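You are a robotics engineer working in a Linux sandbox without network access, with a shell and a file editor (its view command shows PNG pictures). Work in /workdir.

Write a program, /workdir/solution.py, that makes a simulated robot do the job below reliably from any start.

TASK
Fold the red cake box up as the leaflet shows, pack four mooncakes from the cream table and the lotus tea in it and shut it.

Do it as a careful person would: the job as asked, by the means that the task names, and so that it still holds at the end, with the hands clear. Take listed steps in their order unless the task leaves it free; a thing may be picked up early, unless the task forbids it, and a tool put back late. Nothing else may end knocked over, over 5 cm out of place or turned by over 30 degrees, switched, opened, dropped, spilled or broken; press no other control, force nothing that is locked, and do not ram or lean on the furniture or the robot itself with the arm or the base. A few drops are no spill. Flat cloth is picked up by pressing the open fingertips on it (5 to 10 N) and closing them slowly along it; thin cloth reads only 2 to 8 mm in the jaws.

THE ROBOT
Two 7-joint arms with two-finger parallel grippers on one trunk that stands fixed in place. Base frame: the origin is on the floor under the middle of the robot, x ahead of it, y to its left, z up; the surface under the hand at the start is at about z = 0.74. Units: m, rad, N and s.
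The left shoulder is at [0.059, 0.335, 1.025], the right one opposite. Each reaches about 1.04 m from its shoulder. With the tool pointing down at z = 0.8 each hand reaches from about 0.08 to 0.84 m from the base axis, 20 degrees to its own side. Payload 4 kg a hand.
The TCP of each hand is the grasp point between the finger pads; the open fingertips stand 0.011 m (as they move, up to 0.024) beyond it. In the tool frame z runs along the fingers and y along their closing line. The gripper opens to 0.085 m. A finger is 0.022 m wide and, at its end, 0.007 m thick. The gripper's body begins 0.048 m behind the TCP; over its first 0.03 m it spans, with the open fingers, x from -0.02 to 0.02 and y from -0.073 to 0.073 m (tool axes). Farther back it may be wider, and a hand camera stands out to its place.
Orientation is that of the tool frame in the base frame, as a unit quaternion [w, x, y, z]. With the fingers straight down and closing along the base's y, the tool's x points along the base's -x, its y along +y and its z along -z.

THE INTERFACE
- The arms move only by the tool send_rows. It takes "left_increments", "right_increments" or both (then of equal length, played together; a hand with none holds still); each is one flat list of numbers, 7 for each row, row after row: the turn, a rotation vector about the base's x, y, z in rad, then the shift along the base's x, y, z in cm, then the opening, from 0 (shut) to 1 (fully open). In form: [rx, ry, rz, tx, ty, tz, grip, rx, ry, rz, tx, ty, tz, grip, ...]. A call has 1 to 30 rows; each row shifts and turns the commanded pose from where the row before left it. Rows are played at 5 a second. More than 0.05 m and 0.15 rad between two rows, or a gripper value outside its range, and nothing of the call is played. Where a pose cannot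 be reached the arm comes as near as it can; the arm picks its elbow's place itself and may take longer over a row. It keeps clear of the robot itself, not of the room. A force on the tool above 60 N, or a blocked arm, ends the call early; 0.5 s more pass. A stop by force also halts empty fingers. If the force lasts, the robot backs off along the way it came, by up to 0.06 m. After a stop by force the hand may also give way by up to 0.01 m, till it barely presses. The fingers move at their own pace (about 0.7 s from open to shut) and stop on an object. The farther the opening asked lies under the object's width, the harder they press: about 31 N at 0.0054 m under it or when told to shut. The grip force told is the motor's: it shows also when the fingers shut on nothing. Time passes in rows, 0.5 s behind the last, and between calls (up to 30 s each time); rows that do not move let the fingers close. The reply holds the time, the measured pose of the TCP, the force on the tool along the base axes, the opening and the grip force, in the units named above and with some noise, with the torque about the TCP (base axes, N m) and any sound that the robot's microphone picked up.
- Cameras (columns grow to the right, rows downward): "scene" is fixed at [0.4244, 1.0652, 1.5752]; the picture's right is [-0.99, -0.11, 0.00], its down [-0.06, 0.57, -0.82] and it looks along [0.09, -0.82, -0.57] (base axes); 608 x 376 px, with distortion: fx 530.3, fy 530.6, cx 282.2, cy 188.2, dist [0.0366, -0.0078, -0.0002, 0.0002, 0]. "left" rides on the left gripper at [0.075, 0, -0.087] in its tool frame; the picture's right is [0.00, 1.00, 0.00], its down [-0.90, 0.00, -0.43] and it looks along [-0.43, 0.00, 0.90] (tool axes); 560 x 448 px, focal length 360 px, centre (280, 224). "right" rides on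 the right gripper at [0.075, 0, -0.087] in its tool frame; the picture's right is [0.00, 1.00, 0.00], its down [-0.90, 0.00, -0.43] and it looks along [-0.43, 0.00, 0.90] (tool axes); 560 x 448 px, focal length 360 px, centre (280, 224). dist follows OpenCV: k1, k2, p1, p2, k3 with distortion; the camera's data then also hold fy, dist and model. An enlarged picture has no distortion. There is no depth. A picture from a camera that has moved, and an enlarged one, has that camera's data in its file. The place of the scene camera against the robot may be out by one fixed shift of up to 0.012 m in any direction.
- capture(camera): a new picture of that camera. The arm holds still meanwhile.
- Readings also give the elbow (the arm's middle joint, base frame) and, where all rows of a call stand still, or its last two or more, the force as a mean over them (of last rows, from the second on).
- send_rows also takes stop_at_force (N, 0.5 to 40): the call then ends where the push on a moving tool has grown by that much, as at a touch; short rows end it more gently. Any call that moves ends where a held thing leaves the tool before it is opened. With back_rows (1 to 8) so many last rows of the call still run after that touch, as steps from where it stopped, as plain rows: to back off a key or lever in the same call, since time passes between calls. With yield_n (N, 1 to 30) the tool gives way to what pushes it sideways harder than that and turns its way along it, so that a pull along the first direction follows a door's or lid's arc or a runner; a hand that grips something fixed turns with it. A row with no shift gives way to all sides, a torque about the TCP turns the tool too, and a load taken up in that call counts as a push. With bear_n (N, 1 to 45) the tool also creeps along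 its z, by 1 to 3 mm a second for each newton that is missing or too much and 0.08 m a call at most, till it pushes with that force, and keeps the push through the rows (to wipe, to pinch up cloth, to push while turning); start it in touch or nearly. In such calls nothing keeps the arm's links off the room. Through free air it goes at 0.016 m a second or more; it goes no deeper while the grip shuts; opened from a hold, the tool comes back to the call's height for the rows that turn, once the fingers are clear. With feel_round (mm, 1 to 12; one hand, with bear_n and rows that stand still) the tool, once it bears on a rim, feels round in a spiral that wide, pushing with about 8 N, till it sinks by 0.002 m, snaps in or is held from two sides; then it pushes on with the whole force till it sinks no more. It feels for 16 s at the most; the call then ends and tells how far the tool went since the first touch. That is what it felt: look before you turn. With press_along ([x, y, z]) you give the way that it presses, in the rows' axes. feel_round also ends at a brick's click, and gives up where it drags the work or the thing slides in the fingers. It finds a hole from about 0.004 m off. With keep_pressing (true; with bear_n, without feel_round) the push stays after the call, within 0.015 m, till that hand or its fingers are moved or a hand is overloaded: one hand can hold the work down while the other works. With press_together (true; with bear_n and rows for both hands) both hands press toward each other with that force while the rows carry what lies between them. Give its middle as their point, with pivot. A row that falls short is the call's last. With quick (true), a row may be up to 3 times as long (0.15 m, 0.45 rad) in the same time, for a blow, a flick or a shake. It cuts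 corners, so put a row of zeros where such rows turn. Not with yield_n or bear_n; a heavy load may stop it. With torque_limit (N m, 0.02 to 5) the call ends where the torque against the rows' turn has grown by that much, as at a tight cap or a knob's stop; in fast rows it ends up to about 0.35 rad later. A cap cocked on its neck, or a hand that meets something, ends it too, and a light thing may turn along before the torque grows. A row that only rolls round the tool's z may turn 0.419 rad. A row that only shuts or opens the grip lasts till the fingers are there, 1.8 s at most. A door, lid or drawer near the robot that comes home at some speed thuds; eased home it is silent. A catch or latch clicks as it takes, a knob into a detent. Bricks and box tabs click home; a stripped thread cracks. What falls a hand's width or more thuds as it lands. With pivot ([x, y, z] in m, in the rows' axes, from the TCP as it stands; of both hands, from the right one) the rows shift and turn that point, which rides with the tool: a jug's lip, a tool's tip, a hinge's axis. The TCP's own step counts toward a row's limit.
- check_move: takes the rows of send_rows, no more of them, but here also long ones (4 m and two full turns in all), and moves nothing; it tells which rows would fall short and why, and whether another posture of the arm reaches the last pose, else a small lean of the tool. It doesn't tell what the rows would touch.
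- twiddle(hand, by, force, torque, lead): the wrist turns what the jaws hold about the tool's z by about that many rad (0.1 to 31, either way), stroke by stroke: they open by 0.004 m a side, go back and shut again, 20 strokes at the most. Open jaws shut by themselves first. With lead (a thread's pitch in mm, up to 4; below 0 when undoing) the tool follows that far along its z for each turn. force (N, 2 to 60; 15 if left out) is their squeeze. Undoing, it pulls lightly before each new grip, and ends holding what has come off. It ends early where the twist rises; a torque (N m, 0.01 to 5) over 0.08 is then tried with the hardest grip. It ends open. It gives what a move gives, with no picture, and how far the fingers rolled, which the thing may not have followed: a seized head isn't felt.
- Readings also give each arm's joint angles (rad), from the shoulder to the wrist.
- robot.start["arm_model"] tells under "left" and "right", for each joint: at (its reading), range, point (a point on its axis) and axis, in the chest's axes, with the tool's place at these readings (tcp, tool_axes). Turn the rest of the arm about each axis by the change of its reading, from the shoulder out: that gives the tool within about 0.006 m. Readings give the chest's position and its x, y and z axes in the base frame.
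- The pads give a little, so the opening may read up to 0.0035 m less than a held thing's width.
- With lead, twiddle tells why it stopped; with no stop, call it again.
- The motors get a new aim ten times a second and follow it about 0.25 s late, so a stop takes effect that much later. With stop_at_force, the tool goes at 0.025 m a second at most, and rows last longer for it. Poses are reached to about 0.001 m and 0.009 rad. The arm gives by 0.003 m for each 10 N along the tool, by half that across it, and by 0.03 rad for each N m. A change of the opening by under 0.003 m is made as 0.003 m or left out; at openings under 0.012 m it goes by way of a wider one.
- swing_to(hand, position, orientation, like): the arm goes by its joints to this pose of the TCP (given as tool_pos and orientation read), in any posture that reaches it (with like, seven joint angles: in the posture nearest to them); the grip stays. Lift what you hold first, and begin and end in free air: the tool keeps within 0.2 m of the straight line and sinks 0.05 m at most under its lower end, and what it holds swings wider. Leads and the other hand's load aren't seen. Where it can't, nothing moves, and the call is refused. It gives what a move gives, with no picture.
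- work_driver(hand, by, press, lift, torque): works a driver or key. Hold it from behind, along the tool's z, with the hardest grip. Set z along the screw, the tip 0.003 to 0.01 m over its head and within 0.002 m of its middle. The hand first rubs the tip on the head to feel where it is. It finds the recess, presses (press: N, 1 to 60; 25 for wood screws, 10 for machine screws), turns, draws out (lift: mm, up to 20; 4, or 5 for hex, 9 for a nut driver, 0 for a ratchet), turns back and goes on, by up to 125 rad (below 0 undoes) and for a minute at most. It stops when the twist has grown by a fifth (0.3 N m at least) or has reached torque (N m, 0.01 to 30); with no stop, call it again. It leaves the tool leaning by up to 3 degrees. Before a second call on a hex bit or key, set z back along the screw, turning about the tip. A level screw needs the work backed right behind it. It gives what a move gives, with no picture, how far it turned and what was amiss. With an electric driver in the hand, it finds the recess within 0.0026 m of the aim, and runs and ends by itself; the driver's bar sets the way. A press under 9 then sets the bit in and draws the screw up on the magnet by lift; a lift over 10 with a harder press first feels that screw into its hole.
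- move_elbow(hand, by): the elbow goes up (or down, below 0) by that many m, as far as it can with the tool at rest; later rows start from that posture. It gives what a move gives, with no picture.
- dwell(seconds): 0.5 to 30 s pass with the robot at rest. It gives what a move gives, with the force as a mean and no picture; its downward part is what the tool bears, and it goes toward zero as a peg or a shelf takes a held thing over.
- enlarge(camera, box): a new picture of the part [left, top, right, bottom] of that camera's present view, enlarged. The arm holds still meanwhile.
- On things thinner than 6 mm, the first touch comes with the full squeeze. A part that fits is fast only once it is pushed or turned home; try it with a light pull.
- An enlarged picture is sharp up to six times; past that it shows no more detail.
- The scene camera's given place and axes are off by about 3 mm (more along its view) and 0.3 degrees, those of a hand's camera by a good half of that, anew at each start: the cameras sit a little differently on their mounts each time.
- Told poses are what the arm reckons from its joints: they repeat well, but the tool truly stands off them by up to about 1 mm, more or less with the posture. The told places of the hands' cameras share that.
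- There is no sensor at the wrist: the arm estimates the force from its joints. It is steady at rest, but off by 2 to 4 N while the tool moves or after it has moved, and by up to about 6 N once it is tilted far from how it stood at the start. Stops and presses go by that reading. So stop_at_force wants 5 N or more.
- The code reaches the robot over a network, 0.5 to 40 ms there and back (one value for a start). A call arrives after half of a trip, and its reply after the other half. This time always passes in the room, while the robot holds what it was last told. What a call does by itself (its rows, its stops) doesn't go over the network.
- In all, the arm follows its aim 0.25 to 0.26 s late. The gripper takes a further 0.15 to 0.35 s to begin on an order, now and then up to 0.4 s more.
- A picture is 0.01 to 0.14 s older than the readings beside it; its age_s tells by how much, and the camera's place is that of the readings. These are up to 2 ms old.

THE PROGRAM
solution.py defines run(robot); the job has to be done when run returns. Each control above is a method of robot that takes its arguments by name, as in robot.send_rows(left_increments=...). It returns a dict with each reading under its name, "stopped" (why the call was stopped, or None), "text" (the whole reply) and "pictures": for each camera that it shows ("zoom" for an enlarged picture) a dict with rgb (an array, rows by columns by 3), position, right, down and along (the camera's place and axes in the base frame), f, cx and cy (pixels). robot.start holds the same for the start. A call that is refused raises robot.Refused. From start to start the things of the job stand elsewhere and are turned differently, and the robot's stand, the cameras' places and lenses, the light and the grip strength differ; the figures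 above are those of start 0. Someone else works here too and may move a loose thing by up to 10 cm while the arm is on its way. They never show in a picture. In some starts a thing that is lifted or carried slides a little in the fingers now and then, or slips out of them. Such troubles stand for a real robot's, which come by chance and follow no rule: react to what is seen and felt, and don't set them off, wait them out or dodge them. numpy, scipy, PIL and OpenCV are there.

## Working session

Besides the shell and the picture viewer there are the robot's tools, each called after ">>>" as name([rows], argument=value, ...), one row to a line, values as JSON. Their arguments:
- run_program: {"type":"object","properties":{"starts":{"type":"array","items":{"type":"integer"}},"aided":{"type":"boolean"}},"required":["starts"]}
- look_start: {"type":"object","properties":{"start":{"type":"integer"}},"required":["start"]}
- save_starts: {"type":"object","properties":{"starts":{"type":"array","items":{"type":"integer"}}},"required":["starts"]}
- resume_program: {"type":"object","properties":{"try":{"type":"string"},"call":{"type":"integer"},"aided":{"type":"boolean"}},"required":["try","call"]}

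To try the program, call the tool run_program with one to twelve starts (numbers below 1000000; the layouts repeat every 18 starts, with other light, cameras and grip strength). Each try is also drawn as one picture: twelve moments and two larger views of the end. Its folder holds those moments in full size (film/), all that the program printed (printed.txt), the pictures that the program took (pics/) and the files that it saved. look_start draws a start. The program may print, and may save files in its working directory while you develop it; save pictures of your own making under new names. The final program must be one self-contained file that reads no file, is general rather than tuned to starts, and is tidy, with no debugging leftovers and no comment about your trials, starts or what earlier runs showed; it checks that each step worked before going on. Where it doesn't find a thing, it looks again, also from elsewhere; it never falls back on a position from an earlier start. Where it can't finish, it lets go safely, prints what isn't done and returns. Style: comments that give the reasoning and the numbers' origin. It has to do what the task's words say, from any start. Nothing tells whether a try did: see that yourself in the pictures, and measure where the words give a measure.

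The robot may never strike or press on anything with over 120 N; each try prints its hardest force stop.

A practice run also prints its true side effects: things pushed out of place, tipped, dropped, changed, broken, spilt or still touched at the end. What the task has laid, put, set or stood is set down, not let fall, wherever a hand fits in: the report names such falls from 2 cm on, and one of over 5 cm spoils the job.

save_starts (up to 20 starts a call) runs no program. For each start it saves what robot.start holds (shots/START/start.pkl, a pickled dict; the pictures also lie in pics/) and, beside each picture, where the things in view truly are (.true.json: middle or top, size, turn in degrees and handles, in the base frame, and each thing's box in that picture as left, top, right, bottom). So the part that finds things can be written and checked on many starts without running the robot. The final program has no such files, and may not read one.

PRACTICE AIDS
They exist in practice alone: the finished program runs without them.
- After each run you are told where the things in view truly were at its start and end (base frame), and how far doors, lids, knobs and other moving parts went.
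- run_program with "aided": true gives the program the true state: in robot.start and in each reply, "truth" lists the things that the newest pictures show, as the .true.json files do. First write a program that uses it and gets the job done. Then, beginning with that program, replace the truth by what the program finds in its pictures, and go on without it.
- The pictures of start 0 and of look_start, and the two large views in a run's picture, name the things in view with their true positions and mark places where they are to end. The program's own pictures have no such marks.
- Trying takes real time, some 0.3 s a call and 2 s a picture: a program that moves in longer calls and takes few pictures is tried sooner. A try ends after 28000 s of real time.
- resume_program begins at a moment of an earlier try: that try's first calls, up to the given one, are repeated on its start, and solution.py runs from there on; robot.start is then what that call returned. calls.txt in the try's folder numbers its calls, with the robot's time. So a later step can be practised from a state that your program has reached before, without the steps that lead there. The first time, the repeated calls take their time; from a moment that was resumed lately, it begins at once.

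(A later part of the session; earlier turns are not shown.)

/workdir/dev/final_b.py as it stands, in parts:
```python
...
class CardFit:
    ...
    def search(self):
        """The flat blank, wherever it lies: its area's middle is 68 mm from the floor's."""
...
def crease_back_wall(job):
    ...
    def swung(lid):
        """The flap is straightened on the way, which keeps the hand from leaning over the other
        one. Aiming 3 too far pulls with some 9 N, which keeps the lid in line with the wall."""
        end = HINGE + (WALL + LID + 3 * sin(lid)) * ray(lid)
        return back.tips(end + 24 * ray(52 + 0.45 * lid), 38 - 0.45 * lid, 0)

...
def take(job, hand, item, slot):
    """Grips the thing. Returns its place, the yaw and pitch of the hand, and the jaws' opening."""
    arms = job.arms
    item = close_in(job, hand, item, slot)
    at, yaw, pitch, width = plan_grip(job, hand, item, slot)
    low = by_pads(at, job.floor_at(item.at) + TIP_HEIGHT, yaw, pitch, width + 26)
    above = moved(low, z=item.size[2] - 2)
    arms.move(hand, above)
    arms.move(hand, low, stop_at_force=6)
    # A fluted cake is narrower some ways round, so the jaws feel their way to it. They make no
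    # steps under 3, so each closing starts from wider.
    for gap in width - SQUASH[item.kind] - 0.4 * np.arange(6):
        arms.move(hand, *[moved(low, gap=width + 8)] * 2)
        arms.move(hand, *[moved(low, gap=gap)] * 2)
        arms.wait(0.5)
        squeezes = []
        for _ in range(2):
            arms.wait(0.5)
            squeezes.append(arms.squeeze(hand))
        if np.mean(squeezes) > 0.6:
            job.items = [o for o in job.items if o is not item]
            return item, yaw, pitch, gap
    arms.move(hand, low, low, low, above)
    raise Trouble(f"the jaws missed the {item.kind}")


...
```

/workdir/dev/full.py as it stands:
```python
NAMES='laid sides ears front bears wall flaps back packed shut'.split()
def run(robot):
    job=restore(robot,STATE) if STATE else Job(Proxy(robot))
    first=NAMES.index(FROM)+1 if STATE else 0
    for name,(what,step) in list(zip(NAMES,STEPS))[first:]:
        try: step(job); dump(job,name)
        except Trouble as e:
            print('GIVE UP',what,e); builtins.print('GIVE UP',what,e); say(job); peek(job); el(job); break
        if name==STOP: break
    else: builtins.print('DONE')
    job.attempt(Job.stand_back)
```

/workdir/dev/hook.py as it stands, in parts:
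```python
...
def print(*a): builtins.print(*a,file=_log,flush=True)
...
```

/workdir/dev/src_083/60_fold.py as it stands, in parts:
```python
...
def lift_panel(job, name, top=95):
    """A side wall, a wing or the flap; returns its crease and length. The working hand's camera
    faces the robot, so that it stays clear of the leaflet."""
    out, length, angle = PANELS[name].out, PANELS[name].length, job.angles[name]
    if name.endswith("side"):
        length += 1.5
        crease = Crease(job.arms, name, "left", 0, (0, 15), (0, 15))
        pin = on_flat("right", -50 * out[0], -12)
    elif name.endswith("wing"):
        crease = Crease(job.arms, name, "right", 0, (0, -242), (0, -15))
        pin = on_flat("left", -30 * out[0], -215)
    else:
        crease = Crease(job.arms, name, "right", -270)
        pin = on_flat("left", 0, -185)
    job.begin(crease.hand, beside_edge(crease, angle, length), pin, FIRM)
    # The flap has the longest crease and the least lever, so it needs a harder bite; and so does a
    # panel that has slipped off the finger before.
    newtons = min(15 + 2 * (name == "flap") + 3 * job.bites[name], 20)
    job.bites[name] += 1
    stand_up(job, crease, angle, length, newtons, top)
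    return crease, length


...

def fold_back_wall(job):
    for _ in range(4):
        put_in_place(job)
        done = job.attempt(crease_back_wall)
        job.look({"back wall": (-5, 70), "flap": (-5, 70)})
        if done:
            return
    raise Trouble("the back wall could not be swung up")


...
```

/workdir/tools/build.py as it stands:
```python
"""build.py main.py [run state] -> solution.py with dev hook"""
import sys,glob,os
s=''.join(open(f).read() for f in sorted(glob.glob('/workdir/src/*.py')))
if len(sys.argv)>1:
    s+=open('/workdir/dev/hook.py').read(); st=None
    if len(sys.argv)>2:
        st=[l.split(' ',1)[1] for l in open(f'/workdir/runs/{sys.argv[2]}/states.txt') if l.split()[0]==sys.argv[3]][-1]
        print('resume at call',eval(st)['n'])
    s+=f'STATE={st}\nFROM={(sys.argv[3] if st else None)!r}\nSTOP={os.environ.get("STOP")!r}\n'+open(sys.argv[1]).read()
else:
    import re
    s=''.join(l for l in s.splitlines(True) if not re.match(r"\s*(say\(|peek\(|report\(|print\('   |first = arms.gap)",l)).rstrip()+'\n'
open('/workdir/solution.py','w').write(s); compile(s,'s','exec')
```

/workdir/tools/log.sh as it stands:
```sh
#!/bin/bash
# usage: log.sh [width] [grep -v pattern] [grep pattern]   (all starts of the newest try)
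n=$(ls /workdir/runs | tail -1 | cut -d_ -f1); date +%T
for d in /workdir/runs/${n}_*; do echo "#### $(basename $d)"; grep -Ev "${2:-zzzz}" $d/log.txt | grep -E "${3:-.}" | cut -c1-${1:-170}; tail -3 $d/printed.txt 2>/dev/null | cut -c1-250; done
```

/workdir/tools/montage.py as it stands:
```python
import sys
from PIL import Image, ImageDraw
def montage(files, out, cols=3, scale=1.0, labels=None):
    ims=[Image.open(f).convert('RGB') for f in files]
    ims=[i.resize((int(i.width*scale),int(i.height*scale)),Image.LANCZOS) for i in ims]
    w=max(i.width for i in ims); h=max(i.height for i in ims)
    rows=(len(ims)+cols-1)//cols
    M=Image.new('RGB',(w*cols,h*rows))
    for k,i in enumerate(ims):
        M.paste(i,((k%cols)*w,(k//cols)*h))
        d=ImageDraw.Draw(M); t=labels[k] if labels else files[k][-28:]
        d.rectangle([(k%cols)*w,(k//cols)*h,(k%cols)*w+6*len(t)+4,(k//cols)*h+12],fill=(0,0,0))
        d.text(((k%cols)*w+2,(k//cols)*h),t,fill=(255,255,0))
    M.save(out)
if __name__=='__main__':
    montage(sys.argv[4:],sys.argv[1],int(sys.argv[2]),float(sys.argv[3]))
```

View /workdir/view/m.png

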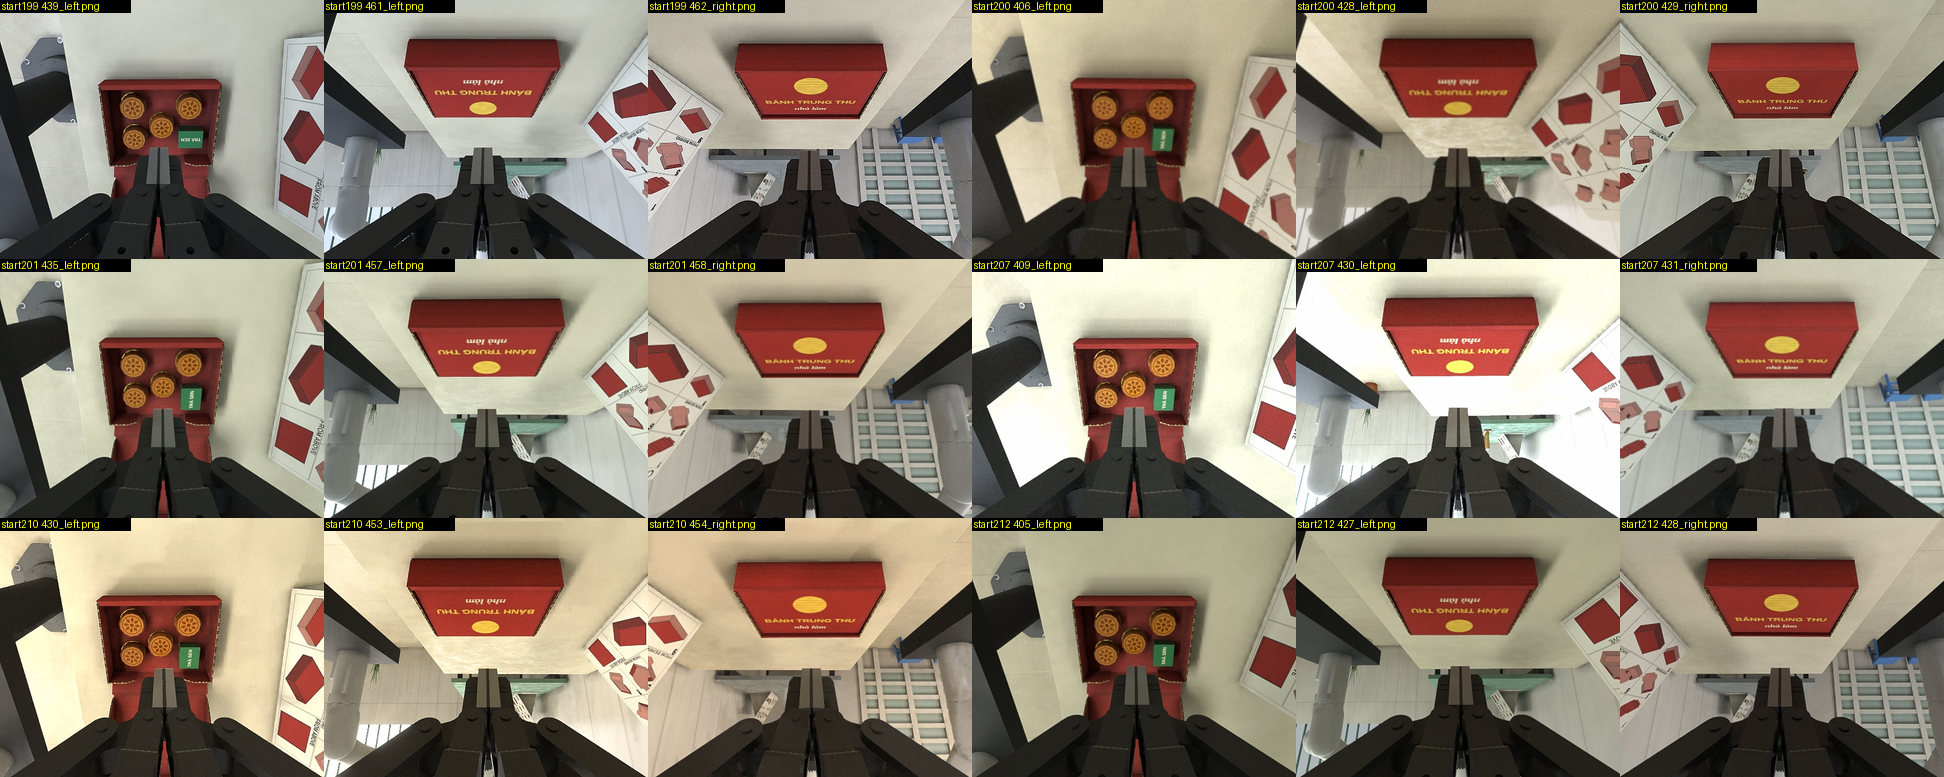

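```bash
cd /workdir; cat > solution.py <<'E'
def run(robot):
    s = robot.start
    print({k: s[k] for k in s if k.endswith(("pos", "force", "gap"))})
    r = robot.capture(camera="scene")
    for t in r.get("truth", []):
        if "flap" in t["name"] or t["name"] == "red cake box": print(t["name"], t.get("now"), t["centre"], t.get("yaw"))
    robot.capture(camera="right")
E
sed -n 158,184p runs/083_start201/calls.txt | cut -c1-150 | tr '\n' ';'; python3 tools/montage.py view/a.png 2 1 runs/083_start201/pics/191_right.png runs/083_start201/pics/219_right.png
```

```text
158 294.6 s capture;159 298.0 s send_rows;160 299.4 s send_rows;161 301.1 s send_rows;162 302.0 s send_rows;163 302.8 s send_rows;164 303.4 s send_rows;165 304.9 s send_rows;166 306.8 s send_rows;167 309.7 s send_rows;168 310.8 s send_rows;169 312.7 s send_rows;170 313.6 s send_rows;171 316.3 s send_rows;172 321.8 s dwell;173 323.7 s send_rows;174 325.2 s send_rows;175 327.4 s send_rows;176 328.9 s send_rows;177 330.4 s send_rows;178 331.1 s send_rows;179 331.8 s send_rows;180 335.1 s send_rows;181 337.0 s send_rows;182 340.5 s send_rows;183 340.5 s capture;184 340.5 s capture;
```

>>> resume_program(try="083_start201", call=172, aided=true)

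```text
start 201: the program ran to its end; ended at 322 s after 2 calls; force stops 0; side effects: cake box lid is still touched; picture: runs/084_start201/film.png
truly, at the start (base frame, m): red cake box middle [0.489, 0.016, 0.741], turned -159.0 degrees; mooncake middle [0.617, -0.411, 0.753], turned -147.0 degrees; red cake box inside top [0.49, 0.014, 0.743], turned -159.0 degrees; mooncake middle [0.58, 0.302, 0.753], turned -53.0 degrees; mooncake middle [0.46, 0.339, 0.753], turned -90.0 degrees; mooncake middle [0.478, -0.378, 0.753], turned -11.0 degrees; lotus tea middle [0.75, -0.256, 0.754], turned 103.0 degrees; red cake box right lid wing middle [0.453, -0.232, 0.741], turned to 0.0 degrees (shut 90.0, open 0.0); red cake box lid middle [0.565, -0.187, 0.741], turned to 0.0 degrees (shut 90.0, open 0.0); red cake box back wall middle [0.528, -0.088, 0.741], turned to -0.0 degrees (shut 90.0, open 0.0); red cake box right back ear middle [0.406, -0.133, 0.741], turned to 0.0 degrees (shut 90.0, open 0.0); red cake box lid flap middle [0.6, -0.282, 0.741], turned to 0.0 degrees (shut 90.0, open 0.0); red cake box left lid wing middle [0.679, -0.148, 0.741], turned to 0.0 degrees (shut 90.0, open 0.0); red cake box left back ear middle [0.65, -0.042, 0.741], turned to 0.0 degrees (shut 90.0, open 0.0); red cake box front wall middle [0.45, 0.119, 0.741], turned to -0.0 degrees (shut 90.0, open 0.0); red cake box right side middle [0.367, -0.03, 0.741], turned to 0.0 degrees (shut 90.0, open 0.0)
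truly, at the end (base frame, m): red cake box middle [0.501, 0.035, 0.742], turned -177.0 degrees; red cake box inside top [0.501, 0.033, 0.743], turned -177.0 degrees; mooncake middle [0.58, 0.302, 0.753], turned -53.0 degrees; mooncake middle [0.46, 0.339, 0.753], turned -90.0 degrees; mooncake middle [0.478, -0.378, 0.753], turned -11.0 degrees; lotus tea middle [0.75, -0.256, 0.754], turned 103.0 degrees; red cake box lid middle [0.514, -0.181, 0.741], turned to 0.0 degrees (shut 90.0, open 0.0); red cake box lid flap middle [0.52, -0.282, 0.742], turned to 1.5 degrees (shut 90.0, open 0.0); red cake box back wall middle [0.508, -0.076, 0.741], turned to -0.0 degrees (shut 90.0, open 0.0); red cake box right lid wing middle [0.394, -0.192, 0.742], turned to 0.1 degrees (shut 90.0, open 0.0); red cake box right back ear middle [0.426, -0.053, 0.766], turned to 90.9 degrees (shut 90.0, open 0.0); red cake box left back ear middle [0.586, -0.044, 0.766], turned to 89.8 degrees (shut 90.0, open 0.0); red cake box left lid wing middle [0.635, -0.177, 0.742], turned to 0.1 degrees (shut 90.0, open 0.0); red cake box right side middle [0.394, 0.028, 0.766], turned to 89.0 degrees (shut 90.0, open 0.0); red cake box left side middle [0.608, 0.041, 0.766], turned to 89.0 degrees (shut 90.0, open 0.0); red cake box inner wall middle [0.496, 0.114, 0.767], turned to 94.5 degrees (shut 90.0, open 0.0)
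truly, parts that move: red cake box right lid wing turns from 90 (shut) to 0 (open) degrees: 0 at the start, 0 to 0.1 on the way, 0.1 at the end; red cake box lid turns from 90 (shut) to 0 (open) degrees: 0 at the start, 0 to 0.1 on the way, 0 at the end; red cake box back wall turns from 90 (shut) to 0 (open) degrees: -0 at the start, -1.5 to -0 on the way, -0 at the end; red cake box right back ear turns from 90 (shut) to 0 (open) degrees: 0 at the start, -17.4 to 156.1 on the way, 90.9 at the end; red cake box lid flap turns from 90 (shut) to 0 (open) degrees: 0 at the start, 0 to 1.5 on the way, 1.5 at the end; red cake box left lid wing turns from 90 (shut) to 0 (open) degrees: 0 at the start, 0 to 0.1 on the way, 0.1 at the end; red cake box left back ear turns from 90 (shut) to 0 (open) degrees: 0 at the start, -17.8 to 154 on the way, 89.8 at the end; red cake box front wall turns from 90 (shut) to 0 (open) degrees: -0 at the start, -0 to 96 on the way, 89.4 at the end
{'left_tool_pos': [0.5101, -0.1491, 0.7686], 'left_force': [-3.2, 2.0, 34.7], 'left_mean force': [-3.21, 1.98, 34.71], 'left_finger_gap': 0.0, 'left_finger_force': 33.1, 'right_tool_pos': [0.5191, -0.289, 0.7891], 'right_force': [-0.8, -1.4, 1.0], 'right_mean force': [-0.75, -1.31, 1.03], 'right_finger_gap': 0.0, 'right_finger_force': 34.6}
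red cake box None [0.501, 0.035, 0.742] -177.0
red cake box lid flap 1.5 [0.52, -0.282, 0.742] None
```

```bash
cd /workdir; cp dev/final_b.py solution.py; cat > /tmp/b.py <<'E'
import glob,re
for f in sorted(glob.glob('runs/0[67]*/log.txt')+glob.glob('runs/08*/log.txt')):
    bites=[];out=[]
    for l in open(f):
        m=re.match(r'\s+bite \[.*?\] \[(.*?)\] \[(.*?)\]',l)
        if m: bites.append(m[2].split()[0]+'/'+m[2].split()[1]+'@'+m[1].split()[0])
        if l.startswith('look'):
            m=re.search(r' f=(-?\d+)/(\S+)',l)
            if m and bites: out.append(' '.join(bites)+' -> '+m[1])
            bites=[]
    if out: print(f.split('/')[1],' | '.join(out))
E
python3 /tmp/b.py | tail -60
```

```text
062_start4 14.8/3.8@40.8 15.4/6.@39.2 -> 68
062_start8 15.4/4.2@38.9 15.3/3.3@39.6 -> -4 | 15.6/3.8@38.9 15.2/2.2@39.3 -> 66
062_start9 16./3.5@43.7 15.8/3.8@38.9 -> 70
070_start1 16.2/5.6@43.2 15.6/4.3@39.1 -> 70
070_start10 14.6/2.7@42.7 15.7/3.6@39.2 -> -7 | 14.4/2.1@41.3 14.7/2.7@39.2 -> 7 | 14.1/1.8@42.2 15.9/2.3@39.1 -> 66
070_start11 15.5/4.5@43.4 16./3.6@39.2 -> 66
070_start12 15.9/3.2@40.9 15.5/3.6@39.1 -> 69
070_start14 16.7/2.8@40.6 16.4/2.9@39.3 -> 67
070_start16 17.5/4.1@42. 15.5/3.5@39.3 -> 68
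070_start17 16.2/3.3@40.8 15.2/3.7@39.1 -> 66
070_start2 14.3/0.2@41.6 15.3/3.7@39.2 -> -7 | 17./0.3@41.2 15.2/2.9@38.8 -> 68
070_start3 15.7/3.2@40.1 15./3.@39.1 -> 66
070_start5 14.6/2.5@41.3 15.3/3.9@39.4 -> 8 | 14.6/3.6@39.9 16./3.8@39.2 -> -6 | 14.7/3.8@40. 15.1/3.7@39.4 -> 10 | 15.6/4.7@39.8 15.2/2.9@38.9 -> 68
070_start6 13.7/1.2@42.9 15./4.2@39.4 -> 68
076_start0 19./4.1@41. 19.4/3.5@38.9 -> 68
076_start10 17.6/3.@42.7 16.9/3.1@39.4 -> 64
076_start12 16./2.1@41.3 16.3/2.6@39. -> 68
076_start13 17./3.8@43.2 18.1/5.@39.4 -> 68
076_start14 17.4/2.@40.8 16.7/3.@38.7 -> 68
076_start15 17.9/3.7@39.7 18.5/3.7@39.3 -> 66
076_start16 16.7/1.7@41.9 16.3/1.6@39.8 -> 8 | 17.5/0.9@41. 18.3/2.3@39. -> 67
076_start7 17.6/3.2@41.8 18.7/4.6@39.1 -> 67
076_start8 18.5/3.9@39.2 17.7/4.@39.5 -> 68
076_start9 17.4/3.8@43.1 16.9/3.5@39.1 -> 67
079_start1 16.7/3.1@42.7 17.8/4.3@39.5 -> 68
079_start11 17.1/2.8@41.9 17.7/4.1@38.9 -> 69
079_start15 17.3/4.@39.7 18.6/1.2@39.1 -> 68
079_start17 18.1/4.5@40.7 18.1/4.7@39.1 -> 66
079_start2 18.6/2.9@41.9 18.1/3.5@39. -> 68
079_start3 16.6/2.8@40.2 16./1.5@38.9 -> 68
079_start4 18.4/2.@39.3 17./2.8@39.1 -> 68
079_start5 17./3.4@40.7 18.2/4.2@39.3 -> 69
079_start6 16.6/3.8@42.4 17.1/2.2@39.3 -> 68
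079_start8 16.4/3.1@39.5 18./3.@39.5 -> -4 | 20.4/5.1@39.4 20./4.3@38.4 -> 68
082_start5 16.8/3.5@41.1 17.6/4.1@39.4 -> 26
```

```bash
cd /workdir; for d in runs/083_*; do echo -n "$d: "; awk '{ if ($4=="capture") { if (n>0) printf "%d ", n; n=0 } else n++ }' $d/calls.txt; echo; done
python3 - <<'E'
def sub(f,a,b):
    s=open(f).read(); assert s.count(a)==1,(f,a,s.count(a)); open(f,'w').write(s.replace(a,b))
sub('src/60_fold.py','3 * job.bites[name], 20)','3 * job.bites[name], 23)')
sub('src/60_fold.py','''def fold_back_wall(job):
    for _ in range(4):''','''def fold_back_wall(job):
    for _ in range(6):''')
E
sed 's/^    first=NAMES/    job.bites=dict.fromkeys(PANELS,3)\n    first=NAMES/' dev/full.py > dev/hard.py; STOP=flaps python3 tools/build.py dev/hard.py 079_start5 bears
```

```text
runs/083_start199: 1 1 1 11 20 20 15 20 49 11 15 32 18 19 16 11 2 1 9 5 2 1 13 2 1 12 3 1 8 4 2 1 12 16 1 
runs/083_start200: 1 1 1 11 19 19 16 17 33 16 30 19 19 14 11 3 1 13 2 1 8 4 2 1 12 2 1 8 4 2 1 2 13 16 1 
runs/083_start201: 1 1 1 12 20 20 17 18 33 15 24 31 19 19 14 11 3 1 13 2 1 13 2 1 8 4 2 1 12 2 1 13 15 1 
runs/083_start207: 1 1 1 11 21 20 16 20 35 17 32 19 17 13 11 2 1 13 2 1 14 2 1 13 2 1 12 2 1 12 15 1 
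runs/083_start210: 1 1 1 13 21 21 15 19 29 16 32 19 18 18 16 10 2 1 18 2 1 12 2 1 12 2 1 8 4 2 1 12 16 1 
runs/083_start212: 3 1 1 11 19 20 16 20 32 17 31 19 19 14 11 2 1 12 3 1 12 2 1 8 4 2 1 12 2 1 12 16 1 
resume at call 160
```

>>> resume_program(try="079_start5", call=160, aided=true)

```text
start 5: the program ran to its end; ended at 511 s after 110 calls; force stops 0; side effects: none; picture: runs/085_start5/film.png
truly, at the start (base frame, m): red cake box middle [0.583, 0.047, 0.741], turned 175.0 degrees; mooncake middle [0.509, -0.358, 0.753], turned -35.0 degrees; red cake box inside top [0.583, 0.045, 0.743], turned 175.0 degrees; mooncake middle [0.573, 0.379, 0.753], turned -97.0 degrees; mooncake middle [0.701, 0.313, 0.753], turned -80.0 degrees; mooncake middle [0.656, -0.351, 0.753], turned -80.0 degrees; lotus tea middle [0.747, -0.263, 0.754], turned 105.0 degrees; red cake box right front ear middle [0.462, 0.17, 0.741], turned to -0.0 degrees (shut 90.0, open 0.0); red cake box wall top middle [0.594, 0.184, 0.741], turned to -0.0 degrees (shut 90.0, open 0.0); red cake box front wall middle [0.592, 0.157, 0.741], turned to -0.0 degrees (shut 90.0, open 0.0); red cake box inner wall middle [0.597, 0.211, 0.741], turned to -0.0 degrees (shut 90.0, open 0.0); red cake box lid flap middle [0.556, -0.27, 0.741], turned to 0.0 degrees (shut 90.0, open 0.0); red cake box right side middle [0.453, 0.058, 0.741], turned to 0.0 degrees (shut 90.0, open 0.0); red cake box lid middle [0.565, -0.169, 0.741], turned to 0.0 degrees (shut 90.0, open 0.0); red cake box right lid wing middle [0.444, -0.162, 0.741], turned to 0.0 degrees (shut 90.0, open 0.0); red cake box left lid wing middle [0.685, -0.182, 0.741], turned to 0.0 degrees (shut 90.0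, open 0.0)
truly, at the end (base frame, m): red cake box middle [0.615, 0.069, 0.741], turned 179.0 degrees; mooncake middle [0.509, -0.358, 0.753], turned -35.0 degrees; red cake box inside top [0.615, 0.067, 0.743], turned 179.0 degrees; mooncake middle [0.573, 0.379, 0.753], turned -97.0 degrees; mooncake middle [0.701, 0.313, 0.753], turned -80.0 degrees; mooncake middle [0.656, -0.351, 0.753], turned -80.0 degrees; lotus tea middle [0.747, -0.263, 0.754], turned 105.0 degrees; red cake box wall top middle [0.617, 0.152, 0.789], turned to 91.7 degrees (shut 90.0, open 0.0); red cake box lid flap middle [0.611, -0.234, 0.784], turned to 65.0 degrees (shut 90.0, open 0.0); red cake box front wall middle [0.617, 0.156, 0.766], turned to 89.4 degrees (shut 90.0, open 0.0); red cake box inner wall middle [0.617, 0.148, 0.766], turned to 87.5 degrees (shut 90.0, open 0.0); red cake box left lid wing middle [0.713, -0.149, 0.775], turned to 94.2 degrees (shut 90.0, open 0.0); red cake box right lid wing middle [0.511, -0.146, 0.775], turned to 92.4 degrees (shut 90.0, open 0.0); red cake box lid middle [0.612, -0.147, 0.756], turned to -0.6 degrees (shut 90.0, open 0.0); red cake box left side middle [0.722, 0.067, 0.766], turned to 89.4 degrees (shut 90.0, open 0.0); red cake box right side middle [0.509, 0.07, 0.766], turned to 89.4 degrees (shut 90.0, open 0.0)
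truly, parts that move: red cake box right front ear turns from 90 (shut) to 0 (open) degrees: -0 at the start, -0 to -0 on the way, -0 at the end; red cake box wall top turns from 90 (shut) to 0 (open) degrees: -0 at the start, -0 to 91.7 on the way, 91.7 at the end; red cake box front wall turns from 90 (shut) to 0 (open) degrees: -0 at the start, -0 to 89.4 on the way, 89.4 at the end; red cake box inner wall turns from 90 (shut) to 0 (open) degrees: -0 at the start, -0 to 87.5 on the way, 87.5 at the end; red cake box lid flap turns from 90 (shut) to 0 (open) degrees: 0 at the start, -5 to 113.7 on the way, 65 at the end; red cake box right side turns from 90 (shut) to 0 (open) degrees: 0 at the start, 0 to 89.4 on the way, 89.4 at the end; red cake box lid turns from 90 (shut) to 0 (open) degrees: 0 at the start, -1.1 to 11.3 on the way, -0.6 at the end; red cake box right lid wing turns from 90 (shut) to 0 (open) degrees: 0 at the start, 0 to 158.3 on the way, 92.4 at the end
```

```bash
cd /workdir; tools/log.sh 170
```

```text
23:53:45
#### 085_start5
   bite [15.6 -2.2] [40.8  0.4] [22.2  2.2] [   1.8 -197.4    6.9] [-5.   6.8 32.1]
  first   #173 r [  -0.2 -325.3   17.5] F[ 0.6 -0.3  1.5] g0.0/28
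   bite [19.  -1.6] [39.5  0.8] [24.8  2.5] [   1.8 -196.1    6.7] [-4.7  8.1 32.2]
  tab     #180 l [   1.8 -196.2    6.7] F[-4.8  8.1 32. ] g0.0/26 r [  -0.3 -358.8   89.9] F[ 1.4 -0.1 -0.1] g0.0/29
   peek #181 [0.2 0.4] (0, 0) bw=-0 l=0 f=39 fs=89 fw=0 fbe=91 ns=89 nw=0 nbe=90
  grip    #189 l [  1.4 -26.3   7. ] F[ 0.3 -0.7 24.2] g0.0/26 r [  -1.4 -309.3   17.4] F[-3.2  2.3  1. ] g2.8/31
   peek #190 [0.2 0.4] (0, 0) fw=89 wt=92 bw=0 l=1 f=51 fs=89 fbe=91 ns=89 nbe=90
  top     #192 l [  1.3 -26.5   6.9] F[-0.1 -0.7 24.5] g0.0/26 r [ -1.8 -50.4 228.4] F[  0.3  -3.4 -11.3] g3.2/30
   peek #193 [ 0.2 -0.6] (0, 0) fw=89 wt=92 bw=91 l=11 f=-5 fs=89 fbe=91 ns=89 nbe=90
  flat    #196 l [  1.7 -27.    6.9] F[ 0.9 -1.4 23.7] g0.0/26 r [   0.2 -310.8   22.4] F[-4.   3.1  2. ] g2.8/30
   peek #197 [ 0.2 -0.6] (0, 0) fw=89 wt=92 bw=2 l=-1 f=50 fs=89 fbe=91 ns=89 nbe=90
  free    #199 l [  1.6 -26.9   6.9] F[ 0.9 -1.5 23.5] g0.0/26 r [  -0.3 -371.4  105.6] F[-1.7  1.4 -0.3] g34.4/0
   peek #200 [ 0.2 -0.6] (0, 0) fw=89 wt=92 bw=4 l=-1 f=19 fs=89 fbe=91 ns=89 nbe=90
look #204 t=385 p7 [609.   68.8  -0.3] err[ 2.  -0.2 -0.3] bw=3/4 f=22/19 (fs 89)
== wall #204 t=385 real 196
   bite [17.9  1.2] [39.3 -0.8] [23.1  3.9] [  32.4 -227.4    7. ] [ 7.4 -0.9 23.4]
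  first   #217 r [-149.  -242.3   14.9] F[-22.4  -2.6   2.4] g0.0/26
   bite [20.1  2. ] [39.3 -0.7] [25.6  6.3] [  31.7 -227.4    6.9] [11.1 -1.3 21.9]
   over 160 aim 164 is 159.7 [-25.8  11.1] [-3.9  0.1  3.7] [618.1  71.1  -0.3]
look #229 t=431 p9 [617.6  70.4   0.1] err[ 3.6 -0.6  0.1] bw=4/? (fs 89) nw=89/92
   off [('left', array([ 2.6, -1.4,  1. ]))]
   bite [26.  -6.3] [37.7 -0.5] [22.5  1.3] [ -29.  -225.6    6.9] [-3.3  3.1 34.1]
  first   #239 r [ 138.3 -241.1   17.4] F[0.1 0.4 0.8] g0.0/29
   bite [24.  -5.7] [39.3  1. ] [23.6  2.8] [ -26.7 -225.6    6.7] [-6.2  4.3 33.7]
   over 160 aim 164 is 157.6 [-26.4  12.5] [1.8 0.7 5.1] [611.   68.6   0.1]
   over 160 aim 167 is 162.0 [-27.2  10.4] [2.  0.7 4.4] [611.   68.6   0.1]
look #252 t=477 p11 [618.   68.1  -1.2] err[ 3.  -0.9 -0.2] bw=4/? (fs 89) fw=93/94
   bite [18.7 -1.9] [37.6  0.9] [22.8  4.6] [   1.1 -194.8    6.6] [-3.  -0.4 33.4]
   over 116 aim 120 is 114.7 [-10.   25.3] [-1.6 -4.3  1.1] [618.   67.3  -1.2]
look #269 t=509 p13 [618.5  67.3  -1.2] err[ 3.5 -1.7 -0.2] bw=6/? f=70/65 (fs 89)
== flaps #269 t=509 real 422
```

```bash
cd /workdir; python3 - <<'E'
def sub(f,a,b):
    s=open(f).read(); assert s.count(a)==1,(f,a,s.count(a)); open(f,'w').write(s.replace(a,b))
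sub('src/60_fold.py','Aiming 3 too far pulls with some 9 N, which keeps the lid in line with the wall.','Aiming 3 too far pulls with about 11 N, which keeps the lid in line with the wall.')
sub('src/70_pack.py','"""Grips the thing. Returns its place, the yaw and pitch of the hand, and the jaws\' opening."""','"""Grips the thing. Returns it as last seen, the hand\'s yaw and pitch, and the opening."""')
E
python3 tools/build.py; python3 tools/names.py; awk 'length>100' solution.py; diff dev/final_b.py solution.py; cp solution.py dev/final_c.py; rm -rf dev/src_086; cp -r src dev/src_086; md5sum solution.py
```

```text
undefined set()
unused {'__init__', '_', 'run'}
1008c1008
<     newtons = min(15 + 2 * (name == "flap") + 3 * job.bites[name], 20)
---
>     newtons = min(15 + 2 * (name == "flap") + 3 * job.bites[name], 23)
1213c1213
<         one. Aiming 3 too far pulls with some 9 N, which keeps the lid in line with the wall."""
---
>         one. Aiming 3 too far pulls with about 11 N, which keeps the lid in line with the wall."""
1233c1233
<     for _ in range(4):
---
>     for _ in range(6):
1387c1387
<     """Grips the thing. Returns its place, the yaw and pitch of the hand, and the jaws' opening."""
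---
>     """Grips the thing. Returns it as last seen, the hand's yaw and pitch, and the opening."""
289678550b160dbf7b5c9a2cdda00d38  solution.py
```

>>> run_program(starts=[306,310,311,312,313,314,316,317,319,321,322,323])

```text
start 306: the program ran to its end; ended at 715 s after 396 calls; force stops 0; side effects: none; picture: runs/086_start306/film.png
truly, at the start (base frame, m): red cake box middle [0.47, -0.036, 0.741], turned 178.0 degrees; mooncake middle [0.672, -0.312, 0.753], turned 13.0 degrees; red cake box inside top [0.47, -0.038, 0.743], turned 178.0 degrees; mooncake middle [0.484, -0.451, 0.753], turned -40.0 degrees; mooncake middle [0.463, 0.234, 0.753], turned -55.0 degrees; mooncake middle [0.596, 0.363, 0.753], turned -36.0 degrees; lotus tea middle [0.708, -0.171, 0.754], turned -85.0 degrees; red cake box left lid wing middle [0.583, -0.26, 0.741], turned to 0.0 degrees (shut 90.0, open 0.0); red cake box lid middle [0.462, -0.252, 0.741], turned to 0.0 degrees (shut 90.0, open 0.0); red cake box lid flap middle [0.458, -0.353, 0.741], turned to 0.0 degrees (shut 90.0, open 0.0); red cake box left back ear middle [0.597, -0.151, 0.741], turned to 0.0 degrees (shut 90.0, open 0.0); red cake box inner wall middle [0.477, 0.129, 0.741], turned to -0.0 degrees (shut 90.0, open 0.0); red cake box wall top middle [0.476, 0.102, 0.741], turned to -0.0 degrees (shut 90.0, open 0.0); red cake box back wall middle [0.466, -0.147, 0.741], turned to -0.0 degrees (shut 90.0, open 0.0); red cake box front wall middle [0.475, 0.075, 0.741], turned to -0.0 degrees (shut 90.0, open 0.0); red cake box left front ear middle [0.605, 0.071, 0.741], turned to -0.0 degrees (shut 90.0, open 0.0)
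truly, at the end (base frame, m): red cake box middle [0.51, 0.019, 0.741], turned -179.0 degrees; red cake box wall top middle [0.509, 0.103, 0.79], turned to 86.1 degrees (shut 90.0, open 0.0); red cake box lid middle [0.511, 0.012, 0.788], turned to 93.4 degrees (shut 90.0, open 0.0); red cake box lid flap middle [0.509, 0.094, 0.767], turned to 86.3 degrees (shut 90.0, open 0.0); red cake box front wall middle [0.508, 0.106, 0.766], turned to 89.4 degrees (shut 90.0, open 0.0); red cake box right lid wing middle [0.409, 0.013, 0.77], turned to 90.2 degrees (shut 90.0, open 0.0); red cake box right side middle [0.404, 0.017, 0.766], turned to 89.5 degrees (shut 90.0, open 0.0); red cake box left side middle [0.617, 0.022, 0.766], turned to 89.5 degrees (shut 90.0, open 0.0); red cake box back wall middle [0.512, -0.068, 0.766], turned to 87.4 degrees (shut 90.0, open 0.0); box leaflet middle [0.846, 0.102, 0.873], turned -105.0 degrees
truly, parts that move: red cake box left lid wing turns from 90 (shut) to 0 (open) degrees: 0 at the start, 0 to 161.9 on the way, 94.1 at the end; red cake box lid turns from 90 (shut) to 0 (open) degrees: 0 at the start, -5.2 to 93.4 on the way, 93.4 at the end; red cake box lid flap turns from 90 (shut) to 0 (open) degrees: 0 at the start, -3.3 to 146.8 on the way, 86.3 at the end; red cake box left back ear turns from 90 (shut) to 0 (open) degrees: 0 at the start, -14 to 154.5 on the way, 89.4 at the end; red cake box inner wall turns from 90 (shut) to 0 (open) degrees: -0 at the start, -0 to 118 on the way, 93.1 at the end; red cake box wall top turns from 90 (shut) to 0 (open) degrees: -0 at the start, -0.1 to 86.3 on the way, 86.1 at the end; red cake box back wall turns from 90 (shut) to 0 (open) degrees: -0 at the start, -1.8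 to 90.6 on the way, 87.4 at the end; red cake box front wall turns from 90 (shut) to 0 (open) degrees: -0 at the start, -0 to 94 on the way, 89.4 at the end
Trouble in fold_panel: the finger did not find the card's edge
The box is folded, packed and shut.

start 310: the program ran to its end; ended at 697 s after 386 calls; force stops 0; side effects: none; picture: runs/086_start310/film.png
truly, at the start (base frame, m): red cake box middle [0.594, 0.081, 0.741], turned 148.0 degrees; mooncake middle [0.439, 0.343, 0.753], turned -73.0 degrees; red cake box inside top [0.594, 0.079, 0.743], turned 148.0 degrees; mooncake middle [0.855, -0.206, 0.753], turned -147.0 degrees; mooncake middle [0.713, -0.195, 0.753], turned 132.0 degrees; mooncake middle [0.71, 0.327, 0.753], turned -102.0 degrees; lotus tea middle [0.822, -0.33, 0.754], turned 105.0 degrees; red cake box lid flap middle [0.424, -0.187, 0.741], turned to 0.0 degrees (shut 90.0, open 0.0); red cake box left lid wing middle [0.579, -0.169, 0.741], turned to 0.0 degrees (shut 90.0, open 0.0); red cake box lid middle [0.479, -0.102, 0.741], turned to 0.0 degrees (shut 90.0, open 0.0); red cake box right front ear middle [0.544, 0.246, 0.741], turned to -0.0 degrees (shut 90.0, open 0.0); red cake box left back ear middle [0.646, -0.082, 0.741], turned to 0.0 degrees (shut 90.0, open 0.0); red cake box right side middle [0.484, 0.151, 0.741], turned to 0.0 degrees (shut 90.0, open 0.0); red cake box right lid wing middle [0.375, -0.04, 0.741], turned to 0.0 degrees (shut 90.0, open 0.0); red cake box back wall middle [0.535, -0.013, 0.741], turned to -0.0 degrees (shut 90.0, open 0.0); red cake box front wall middle [0.654, 0.174, 0.741], turned to -0.0 degrees (shut 90.0, open 0.0)
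truly, at the end (base frame, m): red cake box middle [0.559, 0.128, 0.741], turned 177.0 degrees; red cake box wall top middle [0.563, 0.211, 0.79], turned to 87.9 degrees (shut 90.0, open 0.0); red cake box lid middle [0.559, 0.121, 0.787], turned to 94.1 degrees (shut 90.0, open 0.0); red cake box inner wall middle [0.563, 0.208, 0.766], turned to 91.3 degrees (shut 90.0, open 0.0); red cake box front wall middle [0.564, 0.215, 0.766], turned to 89.4 degrees (shut 90.0, open 0.0); red cake box right lid wing middle [0.457, 0.128, 0.768], turned to 89.9 degrees (shut 90.0, open 0.0); red cake box left side middle [0.666, 0.123, 0.766], turned to 89.5 degrees (shut 90.0, open 0.0); red cake box right side middle [0.453, 0.133, 0.766], turned to 89.5 degrees (shut 90.0, open 0.0); red cake box back wall middle [0.555, 0.04, 0.766], turned to 87.5 degrees (shut 90.0, open 0.0); box leaflet middle [0.918, 0.073, 0.873], turned -78.0 degrees
truly, parts that move: red cake box lid flap turns from 90 (shut) to 0 (open) degrees: 0 at the start, -3 to 115.9 on the way, 85.5 at the end; red cake box left lid wing turns from 90 (shut) to 0 (open) degrees: 0 at the start, 0 to 156.7 on the way, 90.8 at the end; red cake box lid turns from 90 (shut) to 0 (open) degrees: 0 at the start, -4.3 to 94.1 on the way, 94.1 at the end; red cake box right front ear turns from 90 (shut) to 0 (open) degrees: -0 at the start, -17.3 to 152.5 on the way, 89.6 at the end; red cake box left back ear turns from 90 (shut) to 0 (open) degrees: 0 at the start, -20.3 to 154.3 on the way, 89.9 at the end; red cake box right side turns from 90 (shut) to 0 (open) degrees: 0 at the start, 0 to 142.3 on the way, 89.5 at the end; red cake box right lid wing turns from 90 (shut) to 0 (open) degrees: 0 at the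 start, 0 to 159.7 on the way, 89.9 at the end; red cake box back wall turns from 90 (shut) to 0 (open) degrees: -0 at the start, -1.7 to 90.6 on the way, 87.5 at the end
The box is folded, packed and shut.

start 311: the program ran to its end; ended at 708 s after 389 calls; force stops 0; side effects: none; picture: runs/086_start311/film.png
truly, at the start (base frame, m): red cake box middle [0.583, 0.046, 0.741], turned 175.0 degrees; mooncake middle [0.509, -0.358, 0.753], turned -35.0 degrees; red cake box inside top [0.583, 0.045, 0.743], turned 175.0 degrees; mooncake middle [0.573, 0.378, 0.753], turned -97.0 degrees; mooncake middle [0.701, 0.313, 0.753], turned -80.0 degrees; mooncake middle [0.656, -0.351, 0.753], turned -80.0 degrees; lotus tea middle [0.747, -0.263, 0.754], turned 105.0 degrees; red cake box lid flap middle [0.556, -0.27, 0.741], turned to 0.0 degrees (shut 90.0, open 0.0); red cake box lid middle [0.565, -0.169, 0.741], turned to 0.0 degrees (shut 90.0, open 0.0); red cake box right lid wing middle [0.444, -0.162, 0.741], turned to 0.0 degrees (shut 90.0, open 0.0); red cake box left lid wing middle [0.685, -0.182, 0.741], turned to 0.0 degrees (shut 90.0, open 0.0); red cake box right front ear middle [0.462, 0.17, 0.741], turned to -0.0 degrees (shut 90.0, open 0.0); red cake box inner wall middle [0.597, 0.211, 0.741], turned to -0.0 degrees (shut 90.0, open 0.0); red cake box wall top middle [0.595, 0.184, 0.741], turned to -0.0 degrees (shut 90.0, open 0.0); red cake box front wall middle [0.592, 0.157, 0.741], turned to -0.0 degrees (shut 90.0, open 0.0); red cake box back wall middle [0.574, -0.064, 0.741], turned to -0.0 degrees (shut 90.0, open 0.0)
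truly, at the end (base frame, m): red cake box middle [0.606, 0.065, 0.741], turned 180.0 degrees; red cake box wall top middle [0.606, 0.149, 0.79], turned to 90.4 degrees (shut 90.0, open 0.0); red cake box lid middle [0.606, 0.059, 0.786], turned to 93.5 degrees (shut 90.0, open 0.0); red cake box front wall middle [0.606, 0.152, 0.766], turned to 89.4 degrees (shut 90.0, open 0.0); red cake box inner wall middle [0.606, 0.145, 0.766], turned to 88.7 degrees (shut 90.0, open 0.0); red cake box right lid wing middle [0.504, 0.062, 0.767], turned to 89.7 degrees (shut 90.0, open 0.0); red cake box right side middle [0.499, 0.066, 0.766], turned to 89.5 degrees (shut 90.0, open 0.0); red cake box left side middle [0.713, 0.065, 0.766], turned to 89.5 degrees (shut 90.0, open 0.0); red cake box back wall middle [0.605, -0.022, 0.766], turned to 88.8 degrees (shut 90.0, open 0.0); box leaflet middle [0.956, 0.089, 0.873], turned -102.0 degrees
truly, parts that move: red cake box lid flap turns from 90 (shut) to 0 (open) degrees: 0 at the start, -3.5 to 117.8 on the way, 86.4 at the end; red cake box lid turns from 90 (shut) to 0 (open) degrees: 0 at the start, -1.9 to 93.5 on the way, 93.5 at the end; red cake box right lid wing turns from 90 (shut) to 0 (open) degrees: 0 at the start, 0 to 160.6 on the way, 89.7 at the end; red cake box left lid wing turns from 90 (shut) to 0 (open) degrees: 0 at the start, 0 to 159.5 on the way, 92.4 at the end; red cake box right front ear turns from 90 (shut) to 0 (open) degrees: -0 at the start, -20 to 149.2 on the way, 89.6 at the end; red cake box inner wall turns from 90 (shut) to 0 (open) degrees: -0 at the start, -0 to 109.5 on the way, 88.7 at the end; red cake box wall top turns from 90 (shut) to 0 (open) degrees: -0 at the start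, -0.1 to 97.1 on the way, 90.4 at the end; red cake box front wall turns from 90 (shut) to 0 (open) degrees: -0 at the start, -0 to 93.5 on the way, 89.4 at the end
The box is folded, packed and shut.

start 312: the program ran to its end; ended at 745 s after 409 calls; force stops 0; side effects: none; picture: runs/086_start312/film.png
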